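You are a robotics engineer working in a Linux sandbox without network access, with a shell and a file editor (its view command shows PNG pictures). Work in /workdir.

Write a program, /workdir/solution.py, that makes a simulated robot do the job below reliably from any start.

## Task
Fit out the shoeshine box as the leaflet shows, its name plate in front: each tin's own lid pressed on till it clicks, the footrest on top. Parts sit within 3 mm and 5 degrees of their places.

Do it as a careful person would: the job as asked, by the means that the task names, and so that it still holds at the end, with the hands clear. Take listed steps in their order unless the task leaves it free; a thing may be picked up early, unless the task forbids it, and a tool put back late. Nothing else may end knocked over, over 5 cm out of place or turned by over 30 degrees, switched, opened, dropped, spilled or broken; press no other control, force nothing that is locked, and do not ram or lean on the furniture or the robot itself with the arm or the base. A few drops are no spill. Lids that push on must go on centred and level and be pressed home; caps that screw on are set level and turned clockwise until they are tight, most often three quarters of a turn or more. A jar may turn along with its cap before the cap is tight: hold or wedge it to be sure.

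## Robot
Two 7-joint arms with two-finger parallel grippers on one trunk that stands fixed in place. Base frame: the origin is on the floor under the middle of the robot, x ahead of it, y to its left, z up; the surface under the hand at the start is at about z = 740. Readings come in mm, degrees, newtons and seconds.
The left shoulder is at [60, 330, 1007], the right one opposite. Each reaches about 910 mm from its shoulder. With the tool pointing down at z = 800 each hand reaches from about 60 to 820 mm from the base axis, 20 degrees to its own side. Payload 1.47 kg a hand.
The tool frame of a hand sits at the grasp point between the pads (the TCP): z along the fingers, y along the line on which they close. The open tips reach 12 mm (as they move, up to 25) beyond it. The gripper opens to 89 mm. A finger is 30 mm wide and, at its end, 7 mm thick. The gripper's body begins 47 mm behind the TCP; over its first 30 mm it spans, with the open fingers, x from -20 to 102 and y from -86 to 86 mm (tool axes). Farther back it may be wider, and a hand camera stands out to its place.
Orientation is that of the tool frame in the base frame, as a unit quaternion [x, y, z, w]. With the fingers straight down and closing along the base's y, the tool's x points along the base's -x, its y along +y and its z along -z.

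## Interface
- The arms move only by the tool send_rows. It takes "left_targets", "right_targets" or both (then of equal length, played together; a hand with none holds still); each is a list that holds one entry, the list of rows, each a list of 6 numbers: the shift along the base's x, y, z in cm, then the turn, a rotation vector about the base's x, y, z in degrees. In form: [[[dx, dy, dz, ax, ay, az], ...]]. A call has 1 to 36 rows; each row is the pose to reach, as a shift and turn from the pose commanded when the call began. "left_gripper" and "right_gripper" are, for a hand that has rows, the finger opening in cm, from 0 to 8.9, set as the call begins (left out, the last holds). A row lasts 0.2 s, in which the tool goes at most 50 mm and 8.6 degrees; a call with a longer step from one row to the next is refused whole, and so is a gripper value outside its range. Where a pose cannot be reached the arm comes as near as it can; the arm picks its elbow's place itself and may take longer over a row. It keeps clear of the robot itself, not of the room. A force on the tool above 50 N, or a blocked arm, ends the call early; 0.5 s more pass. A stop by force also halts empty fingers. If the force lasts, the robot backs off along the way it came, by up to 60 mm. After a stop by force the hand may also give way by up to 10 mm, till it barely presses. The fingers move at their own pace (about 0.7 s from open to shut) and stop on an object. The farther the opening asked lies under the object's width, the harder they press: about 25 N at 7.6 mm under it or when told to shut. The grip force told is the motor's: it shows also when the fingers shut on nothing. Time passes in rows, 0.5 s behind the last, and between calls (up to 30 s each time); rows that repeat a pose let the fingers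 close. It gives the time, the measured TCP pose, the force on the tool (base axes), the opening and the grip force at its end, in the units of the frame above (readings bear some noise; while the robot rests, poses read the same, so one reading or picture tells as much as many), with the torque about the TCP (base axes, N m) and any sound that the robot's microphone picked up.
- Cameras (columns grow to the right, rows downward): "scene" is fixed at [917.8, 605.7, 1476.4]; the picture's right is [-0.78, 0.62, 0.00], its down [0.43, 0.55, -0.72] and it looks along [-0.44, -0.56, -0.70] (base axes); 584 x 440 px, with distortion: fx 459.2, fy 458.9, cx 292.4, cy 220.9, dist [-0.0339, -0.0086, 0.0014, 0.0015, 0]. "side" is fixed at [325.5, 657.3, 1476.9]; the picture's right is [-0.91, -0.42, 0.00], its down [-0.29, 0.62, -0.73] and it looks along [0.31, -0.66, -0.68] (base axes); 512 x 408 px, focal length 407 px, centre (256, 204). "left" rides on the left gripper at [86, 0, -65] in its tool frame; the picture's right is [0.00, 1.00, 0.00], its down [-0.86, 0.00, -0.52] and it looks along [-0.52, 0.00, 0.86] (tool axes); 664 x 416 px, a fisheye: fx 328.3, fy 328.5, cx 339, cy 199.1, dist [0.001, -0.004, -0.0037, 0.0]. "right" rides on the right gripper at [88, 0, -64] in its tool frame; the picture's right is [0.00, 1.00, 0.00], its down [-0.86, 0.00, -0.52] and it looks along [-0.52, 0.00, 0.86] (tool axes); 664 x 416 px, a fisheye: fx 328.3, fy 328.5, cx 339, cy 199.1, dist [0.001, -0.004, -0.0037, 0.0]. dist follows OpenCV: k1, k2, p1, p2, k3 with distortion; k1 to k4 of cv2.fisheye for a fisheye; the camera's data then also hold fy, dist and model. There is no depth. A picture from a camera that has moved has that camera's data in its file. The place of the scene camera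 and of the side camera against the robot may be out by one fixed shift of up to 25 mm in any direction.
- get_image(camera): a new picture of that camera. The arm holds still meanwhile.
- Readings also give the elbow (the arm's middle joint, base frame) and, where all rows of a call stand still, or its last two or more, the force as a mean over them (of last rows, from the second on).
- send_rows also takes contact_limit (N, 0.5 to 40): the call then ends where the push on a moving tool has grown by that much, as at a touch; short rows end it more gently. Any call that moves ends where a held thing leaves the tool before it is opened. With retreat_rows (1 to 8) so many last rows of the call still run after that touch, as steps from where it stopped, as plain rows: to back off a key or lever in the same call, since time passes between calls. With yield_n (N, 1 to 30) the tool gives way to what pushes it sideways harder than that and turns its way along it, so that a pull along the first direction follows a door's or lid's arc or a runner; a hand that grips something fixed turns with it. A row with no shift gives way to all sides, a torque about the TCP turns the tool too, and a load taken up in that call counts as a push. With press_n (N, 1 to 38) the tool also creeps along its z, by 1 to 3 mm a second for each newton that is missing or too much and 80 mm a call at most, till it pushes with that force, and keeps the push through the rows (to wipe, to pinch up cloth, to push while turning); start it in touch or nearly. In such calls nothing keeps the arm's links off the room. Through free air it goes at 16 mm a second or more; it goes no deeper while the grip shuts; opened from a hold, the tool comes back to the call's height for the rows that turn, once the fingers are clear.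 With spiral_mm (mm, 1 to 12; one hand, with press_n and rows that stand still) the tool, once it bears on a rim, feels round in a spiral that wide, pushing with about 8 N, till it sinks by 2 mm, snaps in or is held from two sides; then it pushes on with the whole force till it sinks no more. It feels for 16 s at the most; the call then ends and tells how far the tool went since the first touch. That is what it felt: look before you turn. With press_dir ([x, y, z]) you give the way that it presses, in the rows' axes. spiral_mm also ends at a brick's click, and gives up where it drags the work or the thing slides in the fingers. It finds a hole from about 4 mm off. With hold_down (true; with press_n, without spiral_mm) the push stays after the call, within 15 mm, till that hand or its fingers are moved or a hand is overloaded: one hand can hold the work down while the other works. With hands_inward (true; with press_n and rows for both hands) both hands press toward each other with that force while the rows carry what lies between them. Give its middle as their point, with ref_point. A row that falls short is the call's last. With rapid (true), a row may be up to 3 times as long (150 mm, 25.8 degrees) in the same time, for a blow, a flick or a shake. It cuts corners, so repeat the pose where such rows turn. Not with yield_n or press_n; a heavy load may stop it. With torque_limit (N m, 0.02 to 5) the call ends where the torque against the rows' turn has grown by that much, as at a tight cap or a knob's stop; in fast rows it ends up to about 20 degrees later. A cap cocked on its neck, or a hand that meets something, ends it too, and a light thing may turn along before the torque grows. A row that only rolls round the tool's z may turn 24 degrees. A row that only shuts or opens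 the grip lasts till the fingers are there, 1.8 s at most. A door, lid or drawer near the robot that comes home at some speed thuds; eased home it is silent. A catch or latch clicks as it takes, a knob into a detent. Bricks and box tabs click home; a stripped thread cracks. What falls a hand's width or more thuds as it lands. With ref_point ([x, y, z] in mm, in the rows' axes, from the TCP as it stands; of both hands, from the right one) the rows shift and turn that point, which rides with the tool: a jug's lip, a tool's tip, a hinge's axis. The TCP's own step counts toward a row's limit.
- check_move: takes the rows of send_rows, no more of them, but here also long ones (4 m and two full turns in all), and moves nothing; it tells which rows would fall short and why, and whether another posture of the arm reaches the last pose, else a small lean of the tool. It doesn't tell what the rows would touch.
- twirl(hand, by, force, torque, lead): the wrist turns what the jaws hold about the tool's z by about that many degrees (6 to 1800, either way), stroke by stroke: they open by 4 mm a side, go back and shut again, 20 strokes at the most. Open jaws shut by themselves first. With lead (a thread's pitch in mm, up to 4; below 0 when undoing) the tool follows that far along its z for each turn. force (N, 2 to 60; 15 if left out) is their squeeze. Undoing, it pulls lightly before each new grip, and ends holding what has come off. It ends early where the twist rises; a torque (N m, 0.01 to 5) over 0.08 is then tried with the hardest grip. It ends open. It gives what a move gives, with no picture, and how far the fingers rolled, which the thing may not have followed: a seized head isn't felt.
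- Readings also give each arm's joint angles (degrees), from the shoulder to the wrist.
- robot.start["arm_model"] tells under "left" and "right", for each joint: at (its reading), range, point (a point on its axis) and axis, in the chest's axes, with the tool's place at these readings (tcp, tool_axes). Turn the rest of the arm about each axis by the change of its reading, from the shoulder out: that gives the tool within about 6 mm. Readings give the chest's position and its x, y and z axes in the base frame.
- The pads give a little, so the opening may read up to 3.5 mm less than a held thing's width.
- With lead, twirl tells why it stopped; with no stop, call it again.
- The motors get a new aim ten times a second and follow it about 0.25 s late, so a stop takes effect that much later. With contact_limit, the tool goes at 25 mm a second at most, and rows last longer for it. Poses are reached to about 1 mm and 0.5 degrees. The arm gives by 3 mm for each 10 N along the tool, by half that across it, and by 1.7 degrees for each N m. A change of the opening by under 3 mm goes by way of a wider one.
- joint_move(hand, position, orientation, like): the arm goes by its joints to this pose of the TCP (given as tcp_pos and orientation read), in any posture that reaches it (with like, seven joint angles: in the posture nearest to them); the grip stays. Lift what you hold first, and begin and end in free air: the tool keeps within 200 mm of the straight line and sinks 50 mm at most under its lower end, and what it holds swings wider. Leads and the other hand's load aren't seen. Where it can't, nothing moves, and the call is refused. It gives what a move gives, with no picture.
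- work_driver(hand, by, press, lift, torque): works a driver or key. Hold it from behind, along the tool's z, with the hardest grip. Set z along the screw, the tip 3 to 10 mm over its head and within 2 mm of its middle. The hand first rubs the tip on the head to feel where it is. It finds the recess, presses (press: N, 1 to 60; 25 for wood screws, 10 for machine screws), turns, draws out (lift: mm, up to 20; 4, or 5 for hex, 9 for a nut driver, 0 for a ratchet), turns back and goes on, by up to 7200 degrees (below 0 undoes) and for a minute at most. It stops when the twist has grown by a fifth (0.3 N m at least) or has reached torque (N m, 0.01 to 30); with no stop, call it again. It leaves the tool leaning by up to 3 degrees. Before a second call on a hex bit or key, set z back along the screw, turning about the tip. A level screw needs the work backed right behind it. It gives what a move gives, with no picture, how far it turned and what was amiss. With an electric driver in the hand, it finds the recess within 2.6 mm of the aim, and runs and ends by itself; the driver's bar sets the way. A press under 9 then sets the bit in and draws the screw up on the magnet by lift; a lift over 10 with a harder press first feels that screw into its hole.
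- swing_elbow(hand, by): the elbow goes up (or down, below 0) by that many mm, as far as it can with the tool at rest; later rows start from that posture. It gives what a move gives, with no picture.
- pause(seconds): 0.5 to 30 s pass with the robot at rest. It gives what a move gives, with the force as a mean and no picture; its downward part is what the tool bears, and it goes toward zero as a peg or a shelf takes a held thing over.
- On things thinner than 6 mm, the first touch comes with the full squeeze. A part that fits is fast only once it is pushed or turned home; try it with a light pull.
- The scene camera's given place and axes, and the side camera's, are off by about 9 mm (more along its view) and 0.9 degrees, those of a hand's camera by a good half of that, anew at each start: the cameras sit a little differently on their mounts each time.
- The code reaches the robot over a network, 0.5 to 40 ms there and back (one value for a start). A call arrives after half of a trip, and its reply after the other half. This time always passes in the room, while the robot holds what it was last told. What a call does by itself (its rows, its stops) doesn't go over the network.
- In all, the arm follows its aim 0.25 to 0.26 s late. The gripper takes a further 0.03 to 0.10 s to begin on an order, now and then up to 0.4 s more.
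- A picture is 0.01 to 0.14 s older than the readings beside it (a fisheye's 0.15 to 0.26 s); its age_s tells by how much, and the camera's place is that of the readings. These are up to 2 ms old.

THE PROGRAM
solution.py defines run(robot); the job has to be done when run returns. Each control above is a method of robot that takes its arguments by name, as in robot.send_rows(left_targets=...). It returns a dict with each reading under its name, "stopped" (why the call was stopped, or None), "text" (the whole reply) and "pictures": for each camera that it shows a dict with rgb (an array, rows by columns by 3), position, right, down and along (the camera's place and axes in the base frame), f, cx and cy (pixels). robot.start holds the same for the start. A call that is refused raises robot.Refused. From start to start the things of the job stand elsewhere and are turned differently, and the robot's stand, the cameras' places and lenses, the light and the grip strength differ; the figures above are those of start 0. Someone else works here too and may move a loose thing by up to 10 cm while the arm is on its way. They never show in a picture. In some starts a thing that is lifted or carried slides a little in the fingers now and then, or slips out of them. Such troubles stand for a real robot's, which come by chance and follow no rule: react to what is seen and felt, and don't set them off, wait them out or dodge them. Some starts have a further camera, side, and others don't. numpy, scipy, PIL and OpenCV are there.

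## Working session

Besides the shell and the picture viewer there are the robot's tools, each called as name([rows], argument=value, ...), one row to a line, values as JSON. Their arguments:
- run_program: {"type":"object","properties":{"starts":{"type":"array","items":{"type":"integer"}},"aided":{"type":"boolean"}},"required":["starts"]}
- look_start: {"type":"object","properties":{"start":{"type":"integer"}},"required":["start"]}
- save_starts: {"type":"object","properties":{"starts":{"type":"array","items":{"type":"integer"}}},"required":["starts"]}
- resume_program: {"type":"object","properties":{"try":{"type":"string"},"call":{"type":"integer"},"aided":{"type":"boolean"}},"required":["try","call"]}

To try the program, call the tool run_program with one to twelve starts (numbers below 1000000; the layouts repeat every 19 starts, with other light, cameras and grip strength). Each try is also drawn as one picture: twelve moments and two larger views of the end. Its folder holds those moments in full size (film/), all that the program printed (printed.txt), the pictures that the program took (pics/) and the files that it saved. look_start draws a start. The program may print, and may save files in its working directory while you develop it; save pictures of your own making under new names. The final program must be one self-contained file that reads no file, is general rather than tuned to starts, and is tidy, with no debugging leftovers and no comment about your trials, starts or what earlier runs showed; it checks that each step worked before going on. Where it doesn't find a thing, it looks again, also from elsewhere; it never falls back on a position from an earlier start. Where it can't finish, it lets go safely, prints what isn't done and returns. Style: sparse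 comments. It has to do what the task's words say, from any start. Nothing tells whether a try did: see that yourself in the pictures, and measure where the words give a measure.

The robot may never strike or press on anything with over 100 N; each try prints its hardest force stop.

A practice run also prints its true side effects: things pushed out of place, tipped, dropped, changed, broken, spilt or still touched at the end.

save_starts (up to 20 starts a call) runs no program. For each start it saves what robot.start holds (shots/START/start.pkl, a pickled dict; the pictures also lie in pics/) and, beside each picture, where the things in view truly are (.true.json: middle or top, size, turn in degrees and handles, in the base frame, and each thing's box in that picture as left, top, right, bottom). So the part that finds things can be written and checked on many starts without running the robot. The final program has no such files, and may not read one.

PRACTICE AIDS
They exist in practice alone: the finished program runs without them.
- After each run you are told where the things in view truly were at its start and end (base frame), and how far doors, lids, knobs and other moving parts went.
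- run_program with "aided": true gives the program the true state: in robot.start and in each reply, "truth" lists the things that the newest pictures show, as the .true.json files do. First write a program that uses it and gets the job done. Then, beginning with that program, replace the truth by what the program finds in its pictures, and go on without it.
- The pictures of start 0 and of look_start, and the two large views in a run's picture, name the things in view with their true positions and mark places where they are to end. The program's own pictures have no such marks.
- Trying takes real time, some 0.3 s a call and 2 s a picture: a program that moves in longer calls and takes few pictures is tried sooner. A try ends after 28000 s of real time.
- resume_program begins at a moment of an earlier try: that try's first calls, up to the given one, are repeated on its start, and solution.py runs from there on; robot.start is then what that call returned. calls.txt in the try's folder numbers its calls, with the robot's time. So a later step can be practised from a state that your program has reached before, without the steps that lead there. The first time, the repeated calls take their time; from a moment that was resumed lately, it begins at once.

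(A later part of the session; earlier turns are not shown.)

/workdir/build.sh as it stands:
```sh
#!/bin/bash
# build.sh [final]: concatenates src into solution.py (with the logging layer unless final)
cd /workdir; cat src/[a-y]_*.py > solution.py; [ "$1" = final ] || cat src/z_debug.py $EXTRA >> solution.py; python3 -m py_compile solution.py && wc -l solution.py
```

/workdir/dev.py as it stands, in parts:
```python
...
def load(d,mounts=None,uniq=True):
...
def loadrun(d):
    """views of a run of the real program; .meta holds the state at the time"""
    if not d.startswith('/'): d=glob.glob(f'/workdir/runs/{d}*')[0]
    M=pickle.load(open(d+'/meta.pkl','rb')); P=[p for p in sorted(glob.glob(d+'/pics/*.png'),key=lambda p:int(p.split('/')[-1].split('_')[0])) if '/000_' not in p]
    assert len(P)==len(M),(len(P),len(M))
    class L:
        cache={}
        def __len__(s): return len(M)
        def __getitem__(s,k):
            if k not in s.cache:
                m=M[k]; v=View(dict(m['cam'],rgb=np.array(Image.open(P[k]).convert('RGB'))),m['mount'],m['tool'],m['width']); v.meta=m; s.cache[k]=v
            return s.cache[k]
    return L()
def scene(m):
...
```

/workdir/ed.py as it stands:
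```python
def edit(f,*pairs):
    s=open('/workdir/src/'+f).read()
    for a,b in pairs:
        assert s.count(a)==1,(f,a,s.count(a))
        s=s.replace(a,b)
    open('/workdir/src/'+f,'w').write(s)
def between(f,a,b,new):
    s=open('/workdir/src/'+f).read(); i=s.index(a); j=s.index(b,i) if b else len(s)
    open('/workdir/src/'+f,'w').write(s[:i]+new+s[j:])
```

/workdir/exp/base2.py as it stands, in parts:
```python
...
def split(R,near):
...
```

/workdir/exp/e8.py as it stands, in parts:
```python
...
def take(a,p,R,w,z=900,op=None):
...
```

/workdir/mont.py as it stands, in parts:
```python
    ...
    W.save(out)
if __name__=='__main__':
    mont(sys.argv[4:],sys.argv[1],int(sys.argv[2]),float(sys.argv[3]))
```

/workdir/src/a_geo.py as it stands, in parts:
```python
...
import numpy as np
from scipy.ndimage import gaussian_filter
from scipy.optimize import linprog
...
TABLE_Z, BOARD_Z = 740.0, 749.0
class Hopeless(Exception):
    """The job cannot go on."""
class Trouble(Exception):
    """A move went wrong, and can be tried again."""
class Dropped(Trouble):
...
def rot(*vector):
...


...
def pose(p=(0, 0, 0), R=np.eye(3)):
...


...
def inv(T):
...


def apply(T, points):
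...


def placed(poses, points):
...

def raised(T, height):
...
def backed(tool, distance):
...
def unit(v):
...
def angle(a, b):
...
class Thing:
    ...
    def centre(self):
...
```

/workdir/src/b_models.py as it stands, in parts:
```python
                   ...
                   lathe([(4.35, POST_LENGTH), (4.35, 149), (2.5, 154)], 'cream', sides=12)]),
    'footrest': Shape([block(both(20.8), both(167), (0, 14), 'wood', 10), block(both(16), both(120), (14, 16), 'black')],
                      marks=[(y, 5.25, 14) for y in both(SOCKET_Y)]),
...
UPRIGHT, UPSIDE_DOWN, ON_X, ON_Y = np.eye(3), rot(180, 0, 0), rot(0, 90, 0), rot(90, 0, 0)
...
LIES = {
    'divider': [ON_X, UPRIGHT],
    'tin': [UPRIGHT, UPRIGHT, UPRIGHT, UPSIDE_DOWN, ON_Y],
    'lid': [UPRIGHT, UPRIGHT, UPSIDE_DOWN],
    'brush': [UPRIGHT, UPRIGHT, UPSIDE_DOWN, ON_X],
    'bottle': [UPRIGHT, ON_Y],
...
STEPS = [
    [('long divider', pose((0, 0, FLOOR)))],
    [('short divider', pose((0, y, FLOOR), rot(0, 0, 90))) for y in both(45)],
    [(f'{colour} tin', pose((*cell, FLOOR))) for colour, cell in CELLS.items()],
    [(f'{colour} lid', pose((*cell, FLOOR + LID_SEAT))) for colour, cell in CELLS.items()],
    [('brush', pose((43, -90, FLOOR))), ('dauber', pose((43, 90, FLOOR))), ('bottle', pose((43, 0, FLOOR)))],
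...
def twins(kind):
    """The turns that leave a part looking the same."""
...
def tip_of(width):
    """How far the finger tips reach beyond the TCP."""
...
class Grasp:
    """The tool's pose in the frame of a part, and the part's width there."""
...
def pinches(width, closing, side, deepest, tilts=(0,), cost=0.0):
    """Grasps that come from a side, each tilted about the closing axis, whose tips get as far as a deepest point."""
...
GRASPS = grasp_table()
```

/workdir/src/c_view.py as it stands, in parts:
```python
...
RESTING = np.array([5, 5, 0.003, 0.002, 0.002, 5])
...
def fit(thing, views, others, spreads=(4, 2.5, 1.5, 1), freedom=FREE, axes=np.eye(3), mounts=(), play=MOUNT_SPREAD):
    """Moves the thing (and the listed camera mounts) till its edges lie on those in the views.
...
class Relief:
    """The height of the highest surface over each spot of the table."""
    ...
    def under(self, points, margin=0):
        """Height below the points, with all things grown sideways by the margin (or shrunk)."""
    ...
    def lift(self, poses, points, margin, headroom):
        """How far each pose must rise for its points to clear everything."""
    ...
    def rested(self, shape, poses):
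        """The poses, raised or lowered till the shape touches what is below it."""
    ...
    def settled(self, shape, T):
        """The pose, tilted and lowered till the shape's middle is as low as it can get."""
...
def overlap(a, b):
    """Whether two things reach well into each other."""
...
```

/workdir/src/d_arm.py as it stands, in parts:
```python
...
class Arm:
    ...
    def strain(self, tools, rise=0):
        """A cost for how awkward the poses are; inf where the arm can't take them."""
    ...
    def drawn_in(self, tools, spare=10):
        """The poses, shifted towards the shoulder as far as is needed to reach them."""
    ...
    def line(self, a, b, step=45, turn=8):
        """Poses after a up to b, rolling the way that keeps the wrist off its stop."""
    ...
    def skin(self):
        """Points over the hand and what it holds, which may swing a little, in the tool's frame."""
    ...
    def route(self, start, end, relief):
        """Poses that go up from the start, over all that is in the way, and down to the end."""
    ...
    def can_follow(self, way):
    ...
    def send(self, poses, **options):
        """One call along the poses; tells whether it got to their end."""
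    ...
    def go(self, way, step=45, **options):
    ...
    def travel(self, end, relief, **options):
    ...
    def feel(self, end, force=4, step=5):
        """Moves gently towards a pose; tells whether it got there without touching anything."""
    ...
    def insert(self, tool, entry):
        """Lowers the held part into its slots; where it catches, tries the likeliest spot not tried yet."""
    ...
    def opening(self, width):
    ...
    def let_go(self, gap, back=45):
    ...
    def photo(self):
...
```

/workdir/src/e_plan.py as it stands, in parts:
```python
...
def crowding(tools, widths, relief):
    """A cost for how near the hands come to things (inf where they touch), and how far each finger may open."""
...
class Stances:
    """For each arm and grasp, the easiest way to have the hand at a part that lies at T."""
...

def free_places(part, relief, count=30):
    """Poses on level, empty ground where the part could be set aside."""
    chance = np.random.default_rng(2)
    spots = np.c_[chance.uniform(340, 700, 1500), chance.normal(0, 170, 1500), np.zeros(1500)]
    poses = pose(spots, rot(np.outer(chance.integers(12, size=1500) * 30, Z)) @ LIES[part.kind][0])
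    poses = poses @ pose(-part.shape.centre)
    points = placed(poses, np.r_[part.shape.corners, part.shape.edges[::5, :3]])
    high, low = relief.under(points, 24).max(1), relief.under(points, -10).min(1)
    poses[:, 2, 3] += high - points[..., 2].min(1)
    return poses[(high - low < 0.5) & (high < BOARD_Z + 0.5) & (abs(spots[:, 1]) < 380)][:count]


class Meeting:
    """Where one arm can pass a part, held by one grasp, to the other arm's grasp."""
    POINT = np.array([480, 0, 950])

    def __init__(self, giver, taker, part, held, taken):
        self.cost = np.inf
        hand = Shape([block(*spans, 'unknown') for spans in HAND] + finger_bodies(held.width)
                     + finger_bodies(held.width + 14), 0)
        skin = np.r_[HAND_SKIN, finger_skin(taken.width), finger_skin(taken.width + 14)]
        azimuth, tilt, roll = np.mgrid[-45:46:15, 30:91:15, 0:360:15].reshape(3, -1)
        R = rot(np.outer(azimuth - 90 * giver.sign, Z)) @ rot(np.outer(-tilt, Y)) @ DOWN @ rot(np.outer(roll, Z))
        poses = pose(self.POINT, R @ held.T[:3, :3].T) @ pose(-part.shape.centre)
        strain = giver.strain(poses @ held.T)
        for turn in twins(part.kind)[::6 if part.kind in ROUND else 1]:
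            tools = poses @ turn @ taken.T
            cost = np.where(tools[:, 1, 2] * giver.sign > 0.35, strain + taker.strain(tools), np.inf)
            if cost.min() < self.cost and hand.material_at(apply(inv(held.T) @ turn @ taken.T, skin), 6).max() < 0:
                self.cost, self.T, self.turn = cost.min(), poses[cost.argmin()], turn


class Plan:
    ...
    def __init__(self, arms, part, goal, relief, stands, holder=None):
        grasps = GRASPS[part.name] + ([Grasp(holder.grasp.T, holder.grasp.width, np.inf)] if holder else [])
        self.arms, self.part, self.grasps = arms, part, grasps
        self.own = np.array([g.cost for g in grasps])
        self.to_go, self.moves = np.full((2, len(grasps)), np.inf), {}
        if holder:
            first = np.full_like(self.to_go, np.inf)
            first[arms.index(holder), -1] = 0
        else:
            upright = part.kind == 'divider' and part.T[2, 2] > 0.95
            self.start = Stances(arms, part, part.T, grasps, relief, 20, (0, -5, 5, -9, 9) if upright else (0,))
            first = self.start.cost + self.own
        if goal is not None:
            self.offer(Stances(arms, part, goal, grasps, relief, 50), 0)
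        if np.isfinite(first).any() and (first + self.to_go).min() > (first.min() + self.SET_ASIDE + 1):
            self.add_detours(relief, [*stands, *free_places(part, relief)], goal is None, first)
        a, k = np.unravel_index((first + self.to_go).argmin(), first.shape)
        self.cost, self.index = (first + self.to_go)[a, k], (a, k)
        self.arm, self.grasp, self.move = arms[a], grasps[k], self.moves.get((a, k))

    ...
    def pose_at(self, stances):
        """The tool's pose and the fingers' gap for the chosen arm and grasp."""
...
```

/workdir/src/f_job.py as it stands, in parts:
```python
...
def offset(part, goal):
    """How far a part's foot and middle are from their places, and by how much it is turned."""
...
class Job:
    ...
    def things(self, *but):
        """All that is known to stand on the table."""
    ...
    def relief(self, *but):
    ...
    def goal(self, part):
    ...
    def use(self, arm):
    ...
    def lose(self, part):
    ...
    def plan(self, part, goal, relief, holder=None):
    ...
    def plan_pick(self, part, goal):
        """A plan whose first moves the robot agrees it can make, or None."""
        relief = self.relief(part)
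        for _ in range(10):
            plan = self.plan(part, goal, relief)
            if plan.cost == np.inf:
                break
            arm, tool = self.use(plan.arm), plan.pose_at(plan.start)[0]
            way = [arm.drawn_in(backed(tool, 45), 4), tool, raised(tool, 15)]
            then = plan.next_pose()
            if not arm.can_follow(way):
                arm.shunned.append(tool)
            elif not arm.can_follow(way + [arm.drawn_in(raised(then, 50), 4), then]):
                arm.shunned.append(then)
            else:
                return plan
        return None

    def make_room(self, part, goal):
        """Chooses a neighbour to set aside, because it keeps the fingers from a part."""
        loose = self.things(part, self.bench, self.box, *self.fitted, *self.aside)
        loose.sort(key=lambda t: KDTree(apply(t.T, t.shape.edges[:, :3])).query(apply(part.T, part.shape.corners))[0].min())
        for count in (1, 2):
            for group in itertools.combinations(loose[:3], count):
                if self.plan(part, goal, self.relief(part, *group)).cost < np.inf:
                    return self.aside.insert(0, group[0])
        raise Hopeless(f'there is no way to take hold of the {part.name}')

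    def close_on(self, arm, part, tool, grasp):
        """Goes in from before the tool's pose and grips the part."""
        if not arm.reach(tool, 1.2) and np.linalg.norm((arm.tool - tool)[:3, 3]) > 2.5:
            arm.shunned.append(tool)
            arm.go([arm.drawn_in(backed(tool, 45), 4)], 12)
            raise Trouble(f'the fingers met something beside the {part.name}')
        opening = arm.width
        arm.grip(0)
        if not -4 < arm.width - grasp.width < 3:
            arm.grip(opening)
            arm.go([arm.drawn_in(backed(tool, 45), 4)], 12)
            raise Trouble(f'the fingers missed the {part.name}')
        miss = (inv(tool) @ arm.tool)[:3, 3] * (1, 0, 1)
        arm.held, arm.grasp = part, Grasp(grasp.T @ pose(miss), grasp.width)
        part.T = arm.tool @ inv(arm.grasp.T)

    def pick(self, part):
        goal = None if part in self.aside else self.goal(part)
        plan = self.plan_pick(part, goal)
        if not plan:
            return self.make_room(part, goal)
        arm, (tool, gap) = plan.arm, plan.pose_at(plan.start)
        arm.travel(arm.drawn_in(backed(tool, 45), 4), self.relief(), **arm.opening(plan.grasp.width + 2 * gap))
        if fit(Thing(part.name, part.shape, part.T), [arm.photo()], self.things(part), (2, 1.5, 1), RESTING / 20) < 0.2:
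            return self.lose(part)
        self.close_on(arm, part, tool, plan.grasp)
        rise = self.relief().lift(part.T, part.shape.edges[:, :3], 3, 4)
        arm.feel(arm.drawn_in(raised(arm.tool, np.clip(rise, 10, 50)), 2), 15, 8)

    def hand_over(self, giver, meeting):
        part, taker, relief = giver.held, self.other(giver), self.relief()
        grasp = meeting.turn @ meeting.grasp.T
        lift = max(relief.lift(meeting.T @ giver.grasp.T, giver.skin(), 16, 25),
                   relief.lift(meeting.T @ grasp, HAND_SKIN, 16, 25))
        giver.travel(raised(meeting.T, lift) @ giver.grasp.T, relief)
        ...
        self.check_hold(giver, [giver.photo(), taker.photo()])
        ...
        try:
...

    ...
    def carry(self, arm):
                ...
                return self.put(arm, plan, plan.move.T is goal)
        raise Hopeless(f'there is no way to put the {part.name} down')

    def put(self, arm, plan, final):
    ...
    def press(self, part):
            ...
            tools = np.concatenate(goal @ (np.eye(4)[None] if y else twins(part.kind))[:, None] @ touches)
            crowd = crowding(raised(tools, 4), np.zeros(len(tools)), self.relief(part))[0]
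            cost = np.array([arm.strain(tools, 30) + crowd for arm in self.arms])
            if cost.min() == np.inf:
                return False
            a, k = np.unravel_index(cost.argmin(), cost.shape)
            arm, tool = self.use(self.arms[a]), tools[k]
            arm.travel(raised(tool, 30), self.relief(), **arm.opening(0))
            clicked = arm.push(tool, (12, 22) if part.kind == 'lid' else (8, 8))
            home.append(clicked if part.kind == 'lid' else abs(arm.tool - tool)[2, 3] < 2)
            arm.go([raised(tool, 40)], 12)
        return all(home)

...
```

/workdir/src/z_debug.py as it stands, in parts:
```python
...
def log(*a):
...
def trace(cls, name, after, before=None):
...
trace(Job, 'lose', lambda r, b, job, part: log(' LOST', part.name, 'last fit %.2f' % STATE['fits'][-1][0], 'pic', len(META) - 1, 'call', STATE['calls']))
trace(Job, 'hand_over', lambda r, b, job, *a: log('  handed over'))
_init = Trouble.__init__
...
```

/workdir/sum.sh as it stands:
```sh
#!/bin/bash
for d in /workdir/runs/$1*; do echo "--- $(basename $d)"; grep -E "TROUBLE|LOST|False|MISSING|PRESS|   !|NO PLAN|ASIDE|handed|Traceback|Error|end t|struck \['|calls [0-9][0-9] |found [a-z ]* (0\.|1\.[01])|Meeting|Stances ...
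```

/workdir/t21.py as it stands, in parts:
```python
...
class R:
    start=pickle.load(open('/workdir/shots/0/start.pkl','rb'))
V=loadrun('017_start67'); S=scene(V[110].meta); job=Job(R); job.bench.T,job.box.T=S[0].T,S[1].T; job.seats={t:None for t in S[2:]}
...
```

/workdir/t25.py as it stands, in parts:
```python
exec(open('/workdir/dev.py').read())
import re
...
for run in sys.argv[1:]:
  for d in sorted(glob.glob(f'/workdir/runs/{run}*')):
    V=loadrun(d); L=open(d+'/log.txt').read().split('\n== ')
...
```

```bash
cd /workdir && cat > t26.py <<'EOF'
"""random landings: is there a plan?"""
exec(open('/workdir/dev.py').read())
class R:
    start=pickle.load(open('/workdir/shots/0/start.pkl','rb'))
def landing(p,rel,a,b,rng):
    for _ in range(50):
        t=rng.uniform(0,.25) if rng.random()<.5 else rng.random()
        c=a+(b-a)*t+rng.normal(0,28,3); L=LIES[p.kind]; lie=L[rng.integers(len(L))]
        if p.kind=='divider': lie=ON_X
        if p.kind=='post' : lie=ON_Y if rng.random()<.85 else ON_X
        if p.kind in('bottle','dauber') and rng.random()<.5: lie=L[1]
        yaw=rng.uniform(0,360) if p.kind not in ('divider','footrest') else rng.normal(0,15)
        T=rel.rested(p.shape,(pose(c,rot(0,0,yaw)@lie)@pose(-p.shape.centre))[None])[0]
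        for k in range(8):
            T0=T; T=rel.settled(p.shape,T)
            if angle(T0[2,:3],T[2,:3])<0.7: break
        else: continue
        q=Thing(p.name,p.shape,T)
        if angle(T[2,:3],lie[2])<50 and not any(overlap(q,o) for o in S if o is not p): return T
def states(runs):
  for run in runs:
    V=loadrun(run); M=pickle.load(open(glob.glob(f'/workdir/runs/{run}*')[0]+'/meta.pkl','rb')); seen=set()
    for k,m in enumerate(M):
        if m['held'] and not M[k-1]['held']:
            a,b=scene(M[k-1]),scene(m)
            if len(a)!=len(b): continue
            i=max([i for i,t in enumerate(a) if t.name==m['held']],key=lambda i:np.linalg.norm(a[i].centre-b[i].centre))
            yield run,k,a,i,b[i].centre
def job_of(S,i):
    job=Job(R); job.bench,job.box=S[:2]; seats=[s for st in STEPS for s in st]; job.seats={}
    for t in S[2:]:
        n=t.name.replace('closed ',''); C=[s for nm,s in seats if nm==n]
        job.seats[t]=min(C,key=lambda s:np.linalg.norm(apply(job.box.T,s[:3,3])-t.centre))
    job.fitted={t for t in S[2:] if t is not S[i] and offset(t,job.goal(t))[0]<4}
    return job
if __name__=='__main__':
  rng=np.random.default_rng(int(sys.argv[1])); out=[]
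  for run,k,S,i,b in states(sys.argv[2:]):
    p=S[i]; job=job_of(S,i); rel=job.relief(p); a=p.centre; T0=p.T
    for n in range(4):
        T=landing(p,rel,a,b,rng)
        if T is None: continue
        p.T=T; t=time.time(); plan=job.plan(p,job.goal(p),rel); res='ok'
        if plan.cost==np.inf:
            try: job.make_room(p,job.goal(p)); res='room'; job.aside=[]
            except Hopeless: res='FAIL'
        out.append((run,k,i,T,res))
        print(res,run,k,p.name,(p.centre-job.box.T[:3,3]).round(),T[2,:3].round(2),'cost %.1f start %s t %.1f'%(plan.cost,np.isfinite(plan.start.cost).any(),time.time()-t),flush=True)
    p.T=T0
  pickle.dump(out,open(f'/workdir/land{sys.argv[1]}.pkl','wb'))
EOF
(OMP_NUM_THREADS=1 timeout 550 python3 t26.py 1 016_start57 016_start60 016_start65 > o1.txt 2>&1 &  OMP_NUM_THREADS=1 timeout 550 python3 t26.py 2 017_start58 017_start61 017_start68 > o2.txt 2>&1; wait); cat o1.txt o2.txt | cut -d' ' -f1 | sort | uniq -c; cat o1.txt o2.txt | grep -v "^ok"
```

```text
     23 FAIL
    158 ok
      3 room
FAIL 016_start57 25 long divider [124.   1.  29.] [-0.89 -0.14 -0.43] cost inf start False t 0.6
FAIL 016_start57 37 short divider [ 95. 301.   9.] [-0.95  0.    0.3 ] cost inf start False t 1.0
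FAIL 016_start57 49 tan tin [-56.  16.  18.] [ 0.  0. -1.] cost inf start False t 0.8
FAIL 016_start57 65 closed black tin [-52. 100.  19.] [ 0. -0.  1.] cost inf start False t 1.2
FAIL 016_start57 65 closed black tin [-55.  83.  19.] [ 0. -0. -1.] cost inf start False t 1.3
FAIL 016_start57 83 brush [  52. -266.   20.] [ 0.  0. -1.] cost inf start False t 0.7
FAIL 016_start57 83 brush [ 28. -88.  29.] [-0.  0.  1.] cost inf start False t 0.7
FAIL 016_start57 95 bottle [212. 330.  17.] [0.11 0.99 0.  ] cost inf start True t 97.1
FAIL 016_start57 95 bottle [227. 324.  17.] [-0.11  0.99  0.  ] cost inf start True t 91.6
FAIL 016_start57 117 footrest [-115.   32.    8.] [-0.  0.  1.] cost inf start False t 0.2
FAIL 016_start60 25 long divider [117.  61.  36.] [-0.83 -0.18 -0.53] cost inf start False t 0.6
FAIL 016_start60 31 short divider [  89. -268.    9.] [-1.   -0.07  0.  ] cost inf start False t 0.7
FAIL 016_start60 31 short divider [  89. -310.    9.] [-0.95 -0.    0.3 ] cost inf start False t 0.6
FAIL 017_start58 25 long divider [114. -68.  10.] [-0.93  0.    0.37] cost inf start False t 1.0
room 017_start58 25 long divider [ 63. -42.  50.] [-0.95 -0.29  0.08] cost inf start False t 8.7
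room 017_start58 31 short divider [ 21. -65.  42.] [-0.87 -0.28 -0.4 ] cost inf start False t 16.6
room 017_start58 37 short divider [103. 304.  11.] [-0.97  0.04  0.23] cost inf start False t 9.2
FAIL 017_start61 25 long divider [135.  -5.  16.] [-1.   -0.01  0.06] cost inf start False t 1.1
FAIL 017_start61 25 long divider [63. 47. 42.] [-0.93  0.19  0.32] cost inf start False t 0.9
FAIL 017_start61 25 long divider [122.  17.  14.] [-0.93  0.03  0.36] cost inf start False t 0.8
FAIL 017_start61 31 short divider [  81. -283.    3.] [-1.  0.  0.] cost inf start False t 0.8
FAIL 017_start61 31 short divider [  97. -279.   11.] [-0.96  0.03 -0.29] cost inf start False t 0.9
FAIL 017_start61 37 short divider [128. 343.  14.] [-0.83 -0.   -0.56] cost inf start False t 1.1
FAIL 017_start61 55 oxblood tin [-42.  11.  52.] [-0.11  0.99 -0.  ] cost inf start True t 27.9
FAIL 017_start61 79 brush [  17. -238.   25.] [-0.36  0.   -0.93] cost inf start False t 0.7
FAIL 017_start61 91 bottle [126. 145.  17.] [0.11 0.99 0.  ] cost inf start True t 82.7
```

```bash
cd /workdir && cat > /tmp/e1.py <<'EOF'
from ed import *
between('e_plan.py','def free_places','class Meeting','''def free_places(part, lie, relief, count):
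    """Poses on level, empty ground where the part could be set aside."""
    chance = np.random.default_rng(2)
    spots = np.c_[chance.uniform(340, 700, 3000), chance.normal(0, 170, 3000), np.zeros(3000)]
    poses = pose(spots, rot(np.outer(chance.integers(12, size=3000) * 30, Z)) @ lie) @ pose(-part.shape.centre)
    points = placed(poses, np.r_[part.shape.corners, part.shape.edges[::5, :3]])
    high, low = relief.under(points, 24).max(1), relief.under(points, -10).min(1)
    poses[:, 2, 3] += high - points[..., 2].min(1)
    return poses[(high - low < 0.5) & (high < BOARD_Z + 0.5) & (abs(spots[:, 1]) < 380)][:count]


def rough_pinches(part, seed, count=2000):
    """Random pinches from above that would hold a part as it lies: the tool's poses, the widths and costs."""
    chance = np.random.default_rng(seed)
    points = apply(part.T, chance.permutation(np.r_[part.shape.edges[:, :3], part.shape.faces[::4, :3]])[:900])
    y = chance.choice(np.concatenate((part.T @ twins(part.kind))[:, :3, :3].swapaxes(1, 2)), 3 * count)
    y = unit(y + np.outer(chance.normal(size=len(y)) * chance.random(len(y)) * 0.35, Z))
    y = y[abs(y[:, 2]) < 0.6][:count]
    z = (rot(y * chance.normal(0, 25, (len(y), 1))) @ unit(y * y[:, 2:] - Z)[..., None])[..., 0]
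    R = np.stack([np.cross(y, z), y, z], -1)
    tips = chance.choice(points, len(y)) + chance.uniform(-2, 2, y.shape) + 15 * R[..., 0] * np.clip(3 * R[:, 2:, 0], -1, 1)
    along, across, deep = np.moveaxis((points - tips[:, None]) @ R, -1, 0)
    between, on_pads = (abs(along) < 15) & (deep < 0), (abs(along) < 13) & (deep < -2) & (deep > -28)
    ends, spots, counts = [], [], []
    for side in (-1, 1):
        ends.append(np.where(between, side * across, -99).max(1))
        touch = on_pads & (side * across > ends[-1][:, None] - 0.5)
        counts.append(touch.sum(1))
        spots.append(np.stack([np.sum(v * touch, 1) / np.maximum(counts[-1], 1) for v in (along, deep)], 1))
    widths, skew = np.ceil(np.sum(ends, 0)), np.linalg.norm(spots[0] - spots[1], axis=1)
    good = (np.min(counts, 0) > 1) & (widths < 72) & (skew < 0.4 * widths) & ~((abs(along) < 45) & (deep < -60)).any(1)
    widths, tips = np.clip(widths, 0, 89), tips + y * (ends[1] - ends[0])[:, None] / 2
    lever = np.linalg.norm((tips + R[..., 0] * spots[0][:, :1] - part.centre)[:, :2], axis=1)
    cost = lever / 20 + 8 / (1 + np.min(counts, 0))
    return pose(tips - z * tip_of(widths)[:, None], R)[good], widths[good], cost[good]


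def way_out(part, relief):
    """The straight, level shift that brings a part furthest clear of all round it."""
    shifts = np.moveaxis(np.mgrid[-70:71:2, -70:71:2, :1], 0, -1)[:, :, 0]
    free = relief.lift(pose(shifts) @ part.T, part.shape.edges[::3, :3], -2, -1.5) == 0
    free[34:37, 34:37] = True
    steps = np.rint(35 + np.linspace(0, 0.5, 36)[:, None, None, None] * shifts).astype(int)
    room = np.minimum(2 * distance_transform_edt(free), 22) * free[steps[..., 0], steps[..., 1]].all(0)
    far = np.linalg.norm((part.centre + shifts - Meeting.POINT)[..., :2], axis=-1)
    return shifts.reshape(-1, 3)[np.argmax(room - 0.04 * far - 0.03 * np.linalg.norm(shifts, axis=-1))]


''')
edit('e_plan.py',("*free_places(part, relief)]","*free_places(part, LIES[part.kind][0], relief, 30)]"))
edit('a_geo.py',("import gaussian_filter","import distance_transform_edt, gaussian_filter"))
between('f_job.py','    def make_room','    def close_on','''    def easiest(self, tools, cost):
        """The arm that is best placed for one of the poses, and which; None if none can be reached."""
        for _ in range(10):
            total = np.array([arm.strain(tools, 20) + cost for arm in self.arms])
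            if not np.isfinite(total).any():
                break
            a, k = np.unravel_index(total.argmin(), total.shape)
            arm = self.use(self.arms[a])
            if arm.can_follow([arm.drawn_in(backed(tools[k], 45), 4), tools[k]]):
                return arm, k
            arm.shunned.append(tools[k])
        return None, None

    def set_neighbour_aside(self, part, goal):
        """Chooses a neighbour that has to go, because it keeps the fingers from a part."""
        near = KDTree(apply(part.T, part.shape.edges[:, :3]))
        gaps = {t: near.query(apply(t.T, t.shape.edges[:, :3]))[0].min()
                for t in self.things(part, self.bench, self.box, *self.fitted, *self.aside)}
        loose = [t for t in sorted(gaps, key=gaps.get)[:3] if gaps[t] < 100]
        for group in [(t,) for t in loose] + list(itertools.combinations(loose, 2)):
            if self.plan(part, goal, self.relief(part, *group)).cost < np.inf:
                self.aside.insert(0, group[0])
                return True
        return False

    def lift_clear(self, part):
        """Takes a part that lies awkwardly by any pinch, and lays it on open ground."""
        tools, widths, cost = map(np.concatenate, zip(*(rough_pinches(part, seed) for seed in range(20))))
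        crowd, gaps = crowding(tools, widths, self.relief(part))
        arm, k = self.easiest(tools, cost + crowd)
        if arm:
            self.take(arm, part, tools[k], Grasp(inv(part.T) @ tools[k], widths[k]), gaps[k])
            self.lay_down(arm)
        return bool(arm)

    def drag_clear(self, part):
        """Draws a part by its top away from what keeps the fingers off it."""
        relief = self.relief(part)
        shift = way_out(part, relief)
        point = part.centre + unit(shift) * min(0.3 * np.ptp(apply(part.T, part.shape.corners) @ unit(shift)) - 15, 40) * (part.shape.radius > 50)
        point[2] = Relief([part]).under(point, 4)
        tools = np.array([pose(point, rot(0, 0, yaw)) @ grasp.T for yaw in range(0, 180, 15)
                          for grasp in pinches(0, X, Z, [np.zeros(3)], (0, 15, 30))])
        crowd = sum(crowding(raised(pose(s) @ tools, 1), np.zeros(len(tools)), relief)[0] for s in (0 * shift, shift))
        arm, k = self.easiest(tools, crowd)
        if not arm or np.linalg.norm(shift) < 3:
            return False
        arm.travel(arm.drawn_in(raised(tools[k], 25), 4), self.relief(), **arm.opening(0))
        arm.feel(raised(tools[k], -4), 3)
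        arm.go([pose(shift) @ arm.tool], 4, press_n=4, press_dir=[0, 0, -1])
        arm.go([arm.drawn_in(raised(arm.tool, 40), 4)], 12)
        part.T = pose(shift) @ part.T
        return True

''')
between('f_job.py','    def pick(','    def hand_over','''    def take(self, arm, part, tool, grasp, gap):
        arm.travel(arm.drawn_in(backed(tool, 45), 4), self.relief(), **arm.opening(grasp.width + 2 * gap))
        if fit(Thing(part.name, part.shape, part.T), [arm.photo()], self.things(part), (2, 1.5, 1), RESTING / 20) < 0.2:
            self.lose(part)
            raise Trouble(f'the {part.name} is no longer where it was')
        self.close_on(arm, part, tool, grasp)
        rise = self.relief().lift(part.T, part.shape.edges[:, :3], 3, 4)
        arm.feel(arm.drawn_in(raised(arm.tool, np.clip(rise, 10, 50)), 2), 15, 8)

    def pick(self, part):
        goal = None if part in self.aside else self.goal(part)
        plan = self.plan_pick(part, goal)
        if plan:
            tool, gap = plan.pose_at(plan.start)
            self.take(plan.arm, part, tool, plan.grasp, gap)
        elif not (self.set_neighbour_aside(part, goal) or self.lift_clear(part) or self.drag_clear(part)):
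            raise Hopeless(f'there is no way to take hold of the {part.name}')

''')
edit('f_job.py',("""        raise Hopeless(f'there is no way to put the {part.name} down')
""",'''        self.lay_down(arm)

    def lay_down(self, arm):
        """Lays the held part on open ground just as it hangs."""
        part, relief = arm.held, self.relief()
        tools = free_places(part, part.T[:3, :3], relief, 300) @ arm.grasp.T
        cost = arm.strain(tools, 50) + relief.lift(raised(tools, 15), arm.skin(), 16, 0)
        if not np.isfinite(cost).any():
            raise Hopeless(f'there is no way to put the {part.name} down')
        arm.travel(raised(tools[cost.argmin()], 30), relief)
        arm.feel(raised(arm.tool, -45), 3, 3)
        self.aside = [t for t in self.aside if t is not part]
        arm.let_go(7)
        self.lose(part)
'''),
("""            if plan.cost == np.inf:
                goal = None
            elif""","""            if plan.cost == np.inf:
                break
            if"""),
("""            crowd = crowding(raised(tools, 4), np.zeros(len(tools)), self.relief(part))[0]
            cost = np.array([arm.strain(tools, 30) + crowd for arm in self.arms])
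            if cost.min() == np.inf:
                return False
            a, k = np.unravel_index(cost.argmin(), cost.shape)
            arm, tool = self.use(self.arms[a]), tools[k]
            arm.travel(raised(tool, 30), self.relief(), **arm.opening(0))
""","""            arm, k = self.easiest(tools, crowding(raised(tools, 4), np.zeros(len(tools)), self.relief(part))[0])
            if not arm:
                return False
            tool = tools[k]
            arm.travel(arm.drawn_in(raised(tool, 30), 4), self.relief(), **arm.opening(0))
"""),
("arm.go([raised(tool, 40)], 12)\n        return all(home)","arm.go([arm.drawn_in(raised(tool, 40), 4)], 12)\n        return all(home)"))
EOF
PYTHONPATH=. python3 /tmp/e1.py; sed -n '/def carry/,/def lay_down/p' src/f_job.py
cat > t27.py <<'EOF'
exec(open('/workdir/t26.py').read().split("if __name__")[0])
rng=np.random.default_rng(int(sys.argv[1]))
for run,k,S,i,b in states(sys.argv[2:]):
    p=S[i]; job=job_of(S,i); rel=job.relief(p); a=p.centre; T0=p.T
    for n in range(6 if p.kind in('divider','post','footrest') else 2):
        T=landing(p,rel,a,b,rng)
        if T is None: continue
        p.T=T; t=time.time(); st=Stances(job.arms,p,T,GRASPS[p.name],rel)
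        if np.isfinite(st.cost).any(): print('ok'); continue
        tools, widths, cost = map(np.concatenate, zip(*(rough_pinches(p, seed) for seed in range(20))))
        crowd,gaps=crowding(tools,widths,rel); tot=np.array([a_.strain(tools,20)+cost+crowd for a_ in job.arms]); j=tot.min(0).argmin()
        sh=way_out(p,rel)
        print('rough' if np.isfinite(tot).any() else 'FAIL',run,k,p.name,(p.centre-job.box.T[:3,3]).round(),T[2,:3].round(2),'n',len(tools),np.isfinite(tot).any(0).sum(),'cost %.1f own %.1f crowd %.1f w %d'%(tot.min(),cost[j],crowd[j],widths[j]),'out',sh,'t %.1f'%(time.time()-t),flush=True)
    p.T=T0
EOF
(OMP_NUM_THREADS=1 timeout 550 python3 t27.py 1 016_start57 016_start60 016_start65 > o1.txt 2>&1 &  OMP_NUM_THREADS=1 timeout 550 python3 t27.py 2 017_start58 017_start61 017_start68 > o2.txt 2>&1; wait); cat o1.txt o2.txt | cut -d' ' -f1 | sort | uniq -c; cat o1.txt o2.txt | grep -v "^ok"
```

```text
    def carry(self, arm):
        """Takes the held part to its place, to a free spot, or to the other hand."""
        part = arm.held
        goal = None if part in self.aside else self.goal(part)
        for _ in range(12):
            plan = self.plan(part, goal, self.relief(), arm)
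            if plan.cost == np.inf:
                break
            if not arm.can_follow([arm.drawn_in(raised(plan.next_pose(), 50), 4), plan.next_pose()]):
                arm.shunned.append(plan.next_pose())
            elif isinstance(plan.move, Meeting):
                return self.hand_over(arm, plan.move)
            else:
                return self.put(arm, plan, plan.move.T is goal)
        self.lay_down(arm)

    def lay_down(self, arm):
    289 ok
     65 rough
rough 016_start57 25 long divider [124.   1.  29.] [-0.89 -0.14 -0.43] n 6260 17 cost 7.1 own 3.8 crowd 2.5 w 41 out [4 2 0] t 4.7
rough 016_start57 25 long divider [131.  25.  15.] [-1.   -0.01 -0.03] n 5989 126 cost 2.6 own 1.7 crowd 0.5 w 41 out [0 0 0] t 4.9
rough 016_start57 31 short divider [ 105. -267.    9.] [-0.95 -0.    0.3 ] n 6066 134 cost 1.5 own 1.4 crowd 0.0 w 41 out [ 4 64  0] t 3.2
rough 016_start57 37 short divider [ 21. 169.  45.] [-0.9  -0.35 -0.25] n 6601 3451 cost 1.4 own 0.9 crowd 0.0 w 41 out [42 14  0] t 3.3
rough 016_start57 37 short divider [ 74. 254.   9.] [-0.95  0.    0.31] n 6108 104 cost 2.2 own 1.9 crowd 0.0 w 1 out [ -2 -24   0] t 2.8
rough 016_start57 37 short divider [116. 281.  11.] [-0.92 -0.   -0.4 ] n 6224 61 cost 1.8 own 1.6 crowd 0.0 w 39 out [ 14 -18   0] t 2.8
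rough 016_start57 37 short divider [ 76. 345.   3.] [-1.  0.  0.] n 6053 81 cost 4.7 own 4.5 crowd 0.0 w 41 out [-12  44   0] t 2.9
rough 016_start57 43 black tin [-68. 156.  24.] [-0.11  0.99 -0.  ] n 12479 109 cost 2.8 own 0.9 crowd 0.5 w 49 out [-4 18  0] t 3.5
rough 016_start57 65 closed black tin [-32.  72.  19.] [-0.  0. -1.] n 6601 2 cost 6.5 own 2.2 crowd 4.0 w 49 out [-12  14   0] t 4.3
rough 016_start57 65 closed black tin [-51. 105.  19.] [-0. -0.  1.] n 11809 36 cost 4.3 own 1.5 crowd 2.5 w 51 out [  8 -14   0] t 4.3
rough 016_start60 25 long divider [127.  17.  12.] [-0.92  0.01  0.4 ] n 6185 23 cost 2.5 own 2.2 crowd 0.0 w 3 out [0 0 0] t 4.4
rough 016_start60 25 long divider [142.  -4.  15.] [-1.  0.  0.] n 6002 75 cost 2.4 own 2.2 crowd 0.0 w 8 out [-8  2  0] t 4.0
rough 016_start60 31 short divider [ 124. -275.    9.] [-0.95 -0.   -0.31] n 6094 78 cost 2.5 own 2.0 crowd 0.0 w 28 out [-2 36  0] t 2.9
rough 016_start60 31 short divider [ 32. -84.  38.] [-0.95 -0.32 -0.03] n 6288 1602 cost 3.1 own 3.1 crowd 0.0 w 41 out [2 4 0] t 2.9
rough 016_start60 37 short divider [ 88. 281.   9.] [-0.95  0.    0.3 ] n 6084 155 cost 2.6 own 2.2 crowd 0.0 w 41 out [ -8 -14   0] t 2.8
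rough 016_start60 37 short divider [107. 278.   9.] [-0.95 -0.    0.3 ] n 6097 128 cost 2.2 own 1.7 crowd 0.0 w 41 out [-26 -24   0] t 2.8
rough 016_start60 37 short divider [ 95. 274.   9.] [-0.95  0.    0.3 ] n 6097 148 cost 2.2 own 1.7 crowd 0.0 w 41 out [-14 -20   0] t 2.6
rough 016_start60 37 short divider [ 40. 289.   9.] [-1.   -0.07 -0.  ] n 6020 2542 cost 1.0 own 0.7 crowd 0.0 w 41 out [-22  32   0] t 2.6
rough 016_start65 25 long divider [126.  -5.  43.] [-0.96  0.08 -0.26] n 6051 80 cost 6.1 own 3.6 crowd 1.5 w 10 out [-2  0  0] t 4.5
rough 016_start65 25 long divider [124. -60.  31.] [-0.82 -0.13 -0.56] n 5744 6 cost 8.5 own 8.5 crowd 0.0 w 1 out [2 0 0] t 4.0
rough 016_start65 25 long divider [84. 24. 53.] [-1.  0.  0.] n 5992 1548 cost 1.3 own 0.8 crowd 0.0 w 41 out [-70  -2   0] t 5.0
rough 016_start65 25 long divider [156. -38.  17.] [-0.98  0.07  0.21] n 6122 6 cost 10.6 own 7.8 crowd 2.5 w 41 out [ -6 -70   0] t 4.8
rough 016_start65 25 long divider [148. -36.  72.] [-0.96 -0.13  0.25] n 6051 932 cost 1.6 own 0.9 crowd 0.0 w 41 out [-70  14   0] t 4.7
rough 016_start65 31 short divider [  92. -286.    9.] [-0.95 -0.    0.3 ] n 6072 88 cost 2.0 own 1.8 crowd 0.0 w 41 out [-12  20   0] t 2.9
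rough 016_start65 31 short divider [  39. -248.    9.] [-0.95 -0.   -0.3 ] n 6040 48 cost 2.4 own 2.1 crowd 0.0 w 41 out [ 12 -14   0] t 2.6
rough 016_start65 37 short divider [132. 345.  12.] [-0.9   0.   -0.44] n 6120 7 cost 4.9 own 4.7 crowd 0.0 w 10 out [ 16 -30   0] t 2.8
rough 016_start65 37 short divider [ 35. 167.  46.] [-0.89 -0.36 -0.28] n 6866 738 cost 1.6 own 1.0 crowd 0.0 w 41 out [-60  32   0] t 2.8
rough 016_start65 37 short divider [110. 232.   9.] [-0.98  0.03 -0.21] n 5968 48 cost 1.1 own 1.0 crowd 0.0 w 41 out [8 8 0] t 3.0
rough 016_start65 109 post [  11. -205.   12.] [ 0.3   0.95 -0.  ] n 6730 148 cost 3.6 own 2.0 crowd 1.5 w 41 out [ 46 -10   0] t 3.5
rough 016_start65 109 post [  -8. -206.   12.] [-0.3   0.95 -0.  ] n 6661 193 cost 2.3 own 1.9 crowd 0.0 w 42 out [-66 -10   0] t 3.3
rough 016_start65 109 post [  14. -218.   12.] [ 0.3   0.95 -0.  ] n 6707 389 cost 2.7 own 2.2 crowd 0.5 w 42 out [-14  10   0] t 2.9
rough 016_start65 121 footrest [-131.   15.    8.] [ 0.  0. -1.] n 7271 387 cost 3.4 own 2.4 crowd 0.5 w 42 out [-54   2   0] t 5.4
rough 017_start58 25 long divider [114. -68.  10.] [-0.93  0.    0.37] n 6160 36 cost 2.5 own 2.3 crowd 0.0 w 3 out [0 0 0] t 4.6
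rough 017_start58 25 long divider [ 63. -42.  50.] [-0.95 -0.29  0.08] n 6188 2829 cost 1.0 own 0.8 crowd 0.0 w 41 out [-34  26   0] t 4.4
rough 017_start58 31 short divider [ 103. -342.   15.] [-0.76  0.    0.65] n 2008 109 cost 2.3 own 1.9 crowd 0.0 w 14 out [-2  0  0] t 2.7
rough 017_start58 31 short divider [-44. -48.  11.] [-1.  0.  0.] n 6054 10 cost 5.4 own 1.4 crowd 4.0 w 41 out [ 0 58  0] t 2.9
rough 017_start58 37 short divider [ 37. 162.  49.] [-0.88 -0.42 -0.24] n 7224 3038 cost 1.6 own 1.3 crowd 0.0 w 41 out [30 16  0] t 3.3
rough 017_start58 37 short divider [ 63. 247.  15.] [-0.98  0.09 -0.2 ] n 6039 2009 cost 0.9 own 0.6 crowd 0.0 w 41 out [20 -4  0] t 3.0
rough 017_start58 37 short divider [120. 276.  10.] [-1.    0.08  0.05] n 6030 1564 cost 1.1 own 0.6 crowd 0.0 w 41 out [ -8 -70   0] t 2.9
rough 017_start58 37 short divider [ 80. 297.  15.] [-0.97  0.09 -0.22] n 5970 421 cost 2.7 own 2.4 crowd 0.0 w 29 out [ -6 -66   0] t 2.8
rough 017_start61 25 long divider [109.   9.  37.] [-0.73  0.14 -0.67] n 1280 21 cost 6.8 own 5.2 crowd 0.0 w 41 out [ 14 -42   0] t 4.2
rough 017_start61 25 long divider [128. -23.  15.] [-0.93  0.    0.38] n 6125 38 cost 4.2 own 3.7 crowd 0.0 w 3 out [-2  2  0] t 4.0
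rough 017_start61 25 long divider [126.   9.  14.] [-0.8 -0.   0.6] n 4198 31 cost 5.0 own 4.8 crowd 0.0 w 14 out [  0 -34   0] t 4.1
rough 017_start61 31 short divider [  85. -306.    9.] [-0.95  0.    0.3 ] n 6076 104 cost 2.3 own 2.1 crowd 0.0 w 1 out [  0 -16   0] t 2.7
rough 017_start61 31 short divider [  93. -314.    9.] [-0.95 -0.    0.3 ] n 6061 94 cost 2.2 own 2.1 crowd 0.0 w 1 out [ -6 -22   0] t 3.0
rough 017_start61 31 short divider [  84. -269.    3.] [-1.  0.  0.] n 6049 135 cost 1.6 own 1.5 crowd 0.0 w 41 out [-4 38  0] t 2.9
rough 017_start61 31 short divider [ 140. -310.   10.] [-0.94 -0.   -0.34] n 6028 26 cost 2.9 own 2.7 crowd 0.0 w 40 out [ 16 -22   0] t 2.7
rough 017_start61 31 short divider [  3. -60.  52.] [-0.84 -0.16 -0.52] n 6235 1849 cost 1.0 own 0.7 crowd 0.0 w 41 out [18 20  0] t 3.0
rough 017_start61 37 short divider [ 28. 297.   3.] [-1.  0.  0.] n 6039 201 cost 2.0 own 0.9 crowd 0.0 w 41 out [-14  36   0] t 2.8
rough 017_start61 37 short divider [ 26. 116.  45.] [-0.91  0.41  0.02] n 6920 2356 cost 2.2 own 1.8 crowd 0.0 w 41 out [ 14 -50   0] t 2.7
rough 017_start61 119 footrest [-118.   -0.    8.] [0. 0. 1.] n 4727 88 cost 3.4 own 2.3 crowd 0.0 w 6 out [-18  66   0] t 5.3
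rough 017_start68 25 long divider [146.   8.  64.] [-0.99 -0.07  0.12] n 6037 432 cost 1.7 own 1.1 crowd 0.0 w 41 out [-70  16   0] t 4.7
rough 017_start68 25 long divider [ 59. -55.  42.] [-0.94 -0.2   0.26] n 6123 2475 cost 1.8 own 1.6 crowd 0.0 w 41 out [-70  32   0] t 5.8
rough 017_start68 25 long divider [162.  -9.  37.] [-0.97 -0.26  0.  ] n 6112 2 cost 10.2 own 9.0 crowd 0.0 w 1 out [-16  70   0] t 4.6
rough 017_start68 31 short divider [  71. -341.    9.] [-0.95  0.    0.3 ] n 6059 166 cost 1.9 own 1.4 crowd 0.0 w 41 out [-10  30   0] t 2.8
rough 017_start68 31 short divider [ 105. -275.    9.] [-0.95  0.    0.3 ] n 6069 108 cost 1.5 own 1.4 crowd 0.0 w 41 out [-18  30   0] t 3.1
rough 017_start68 31 short divider [  82. -293.    3.] [-1.  0.  0.] n 6058 96 cost 2.5 own 2.3 crowd 0.0 w 41 out [-40 -54   0] t 2.9
rough 017_start68 31 short divider [ 127. -254.    9.] [-1.   -0.07  0.  ] n 6030 468 cost 0.9 own 0.8 crowd 0.0 w 41 out [-6 44  0] t 3.2
rough 017_start68 37 short divider [133. 268.   9.] [-0.95 -0.   -0.3 ] n 6064 14 cost 3.3 own 2.6 crowd 0.5 w 10 out [-10 -10   0] t 3.1
rough 017_start68 37 short divider [ 30. 168.  48.] [-0.89 -0.32 -0.32] n 6630 1118 cost 1.4 own 0.8 crowd 0.0 w 41 out [-70  30   0] t 2.9
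rough 017_start68 37 short divider [ 78. 131.  53.] [-1.  0. -0.] n 6060 1914 cost 1.9 own 1.6 crowd 0.0 w 41 out [-70 -22   0] t 2.9
rough 017_start68 37 short divider [110. 283.  15.] [-0.99  0.14 -0.  ] n 5901 621 cost 2.2 own 2.0 crowd 0.0 w 42 out [-16 -26   0] t 2.9
rough 017_start68 37 short divider [-18.   8.  46.] [-0.79 -0.31  0.53] n 7013 1236 cost 2.3 own 1.0 crowd 0.0 w 41 out [-20  12   0] t 3.0
rough 017_start68 41 short divider [23. 60. 40.] [-0.9   0.27 -0.34] n 6552 269 cost 3.5 own 2.6 crowd 0.0 w 41 out [10 -8  0] t 3.3
rough 017_start68 63 oxblood tin [-52. -96.  18.] [-0. -0.  1.] n 7532 43 cost 2.6 own 1.0 crowd 1.5 w 49 out [ 8 10  0] t 3.5
```

```bash
cd /workdir && cat > /tmp/e1.py <<'EOF'
from ed import *
edit('e_plan.py',("""    between, on_pads = (abs(along) < 15) & (deep < 0), (abs(along) < 13) & (deep < -2) & (deep > -28)
""","""    on_pads = (abs(along) < 13) & (deep < -2) & (deep > -28)
"""),("np.where(between, side * across, -99)","np.where(abs(along) < 15, side * across, -99)"),
("good = (np.min(counts, 0) > 1) & (widths < 72) & (skew < 0.4 * widths) & ~((abs(along) < 45) & (deep < -60)).any(1)",
 "good = ((np.min(counts, 0) > 1) & (widths > 5) & (widths < 72) & (skew < 0.4 * widths)\n            & ~((abs(along) < 45) & (deep < -60)).any(1))"),
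("lever / 20 + 8 /","lever / 20 + 12 /"))
edit('z_debug.py',("trace(Job, 'hand_over'","""trace(Job, 'easiest', lambda r, b, job, tools, cost: log('  easiest', r[0] and (r[0].side, 'cost %.1f' % cost[r[1]], 'tilt %.0f' % angle(tools[r[1], :3, 2], -Z), tools[r[1], :3, 3]), 'of', np.isfinite(cost).sum()))
trace(Job, 'lift_clear', lambda r, b, job, part: log('  LIFTCLEAR', part.name, r))
trace(Job, 'drag_clear', lambda r, b, job, part: log('  DRAG', part.name, r, (part.T - b)[:3, 3]), lambda job, part: part.T)
trace(Job, 'hand_over'"""))
EOF
PYTHONPATH=. python3 /tmp/e1.py
cat > exp/drops.py <<'EOF'

# ======== practice only: lets each part fall once, to exercise the recovery
DROPPED, GIVEN, RNG = set(), set(), np.random.default_rng()
KINDS = globals().get('KINDS') or LIES
_travel = Arm.travel
def travel(arm, end, relief, **options):
    part = arm.held
    if part and part not in DROPPED and part.kind in KINDS and np.linalg.norm((end - arm.tool)[:3, 3]) > 60:
        DROPPED.add(part)
        poses = [arm.tool]
        for T in arm.route(arm.tool, end, relief) + [end]: poses += arm.line(poses[-1], T, 30)
        k = max(1, int(len(poses) * (RNG.uniform(0.05, 0.4) if RNG.random() < 0.65 else RNG.uniform(0.4, 0.95))))
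        arm.go(poses[1:k + 1], 45); arm.held = None
        log(' STAGED', part.name, part.centre.round(), 'box', STATE['job'].box.T[:2, 3].round())
        arm.send(poses[k:k + 3], **arm.opening(arm.width + 14))
        raise Dropped(part)
    return _travel(arm, end, relief, **options)
Arm.travel = travel
_adv = Job.advance
def advance(job):
    before = Counter(job.moves)
    try:
        r = _adv(job); job.fitted |= GIVEN; return r
    except Hopeless as h:
        part = next(iter(job.moves - before)); log(' HOPELESS', h, 'pic', len(META) - 1, 'call', STATE['calls'])
        if part is None or len(GIVEN) > 4: raise
        for arm in job.arms:
            if arm.held: arm.feel(raised(arm.tool, TABLE_Z - arm.tool[2, 3])); arm.let_go(6)
        GIVEN.add(part); job.fitted.add(part); job.aside = [t for t in job.aside if t is not part]
        if part.T is None: part.T = pose((100, 900, 0))
        return True
Job.advance = advance
EOF
sed -i 's/TROUBLE|LOST|/TROUBLE|STAGED|HOPELESS|LIFTCLEAR|DRAG|LOST|/' sum.sh
(OMP_NUM_THREADS=1 timeout 250 python3 t27.py 1 016_start57 016_start60 > o1.txt 2>&1 &  OMP_NUM_THREADS=1 timeout 250 python3 t27.py 2 017_start58 017_start61  > o2.txt 2>&1; wait); cat o1.txt o2.txt | cut -d' ' -f1 | sort | uniq -c; cat o1.txt o2.txt | grep -v "^ok" | cut -c1-170| grep -v "w 4[012] "; EXTRA=exp/drops.py ./build.sh
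```

```text
      6 FAIL
    193 ok
     31 rough
rough 016_start57 43 black tin [-68. 156.  24.] [-0.11  0.99 -0.  ] n 10415 98 cost 3.2 own 1.3 crowd 0.5 w 49 out [-4 18  0] t 3.4
FAIL 016_start57 65 closed black tin [-32.  72.  19.] [-0.  0. -1.] n 3866 0 cost inf own 1.8 crowd inf w 51 out [-12  14   0] t 4.5
rough 016_start57 65 closed black tin [-51. 105.  19.] [-0. -0.  1.] n 11211 34 cost 4.9 own 2.1 crowd 2.5 w 51 out [  8 -14   0] t 4.3
rough 017_start61 25 long divider [128. -23.  15.] [-0.93  0.    0.38] n 6021 18 cost 9.7 own 7.0 crowd 2.5 w 39 out [-2  2  0] t 4.3
2021 solution.py
```

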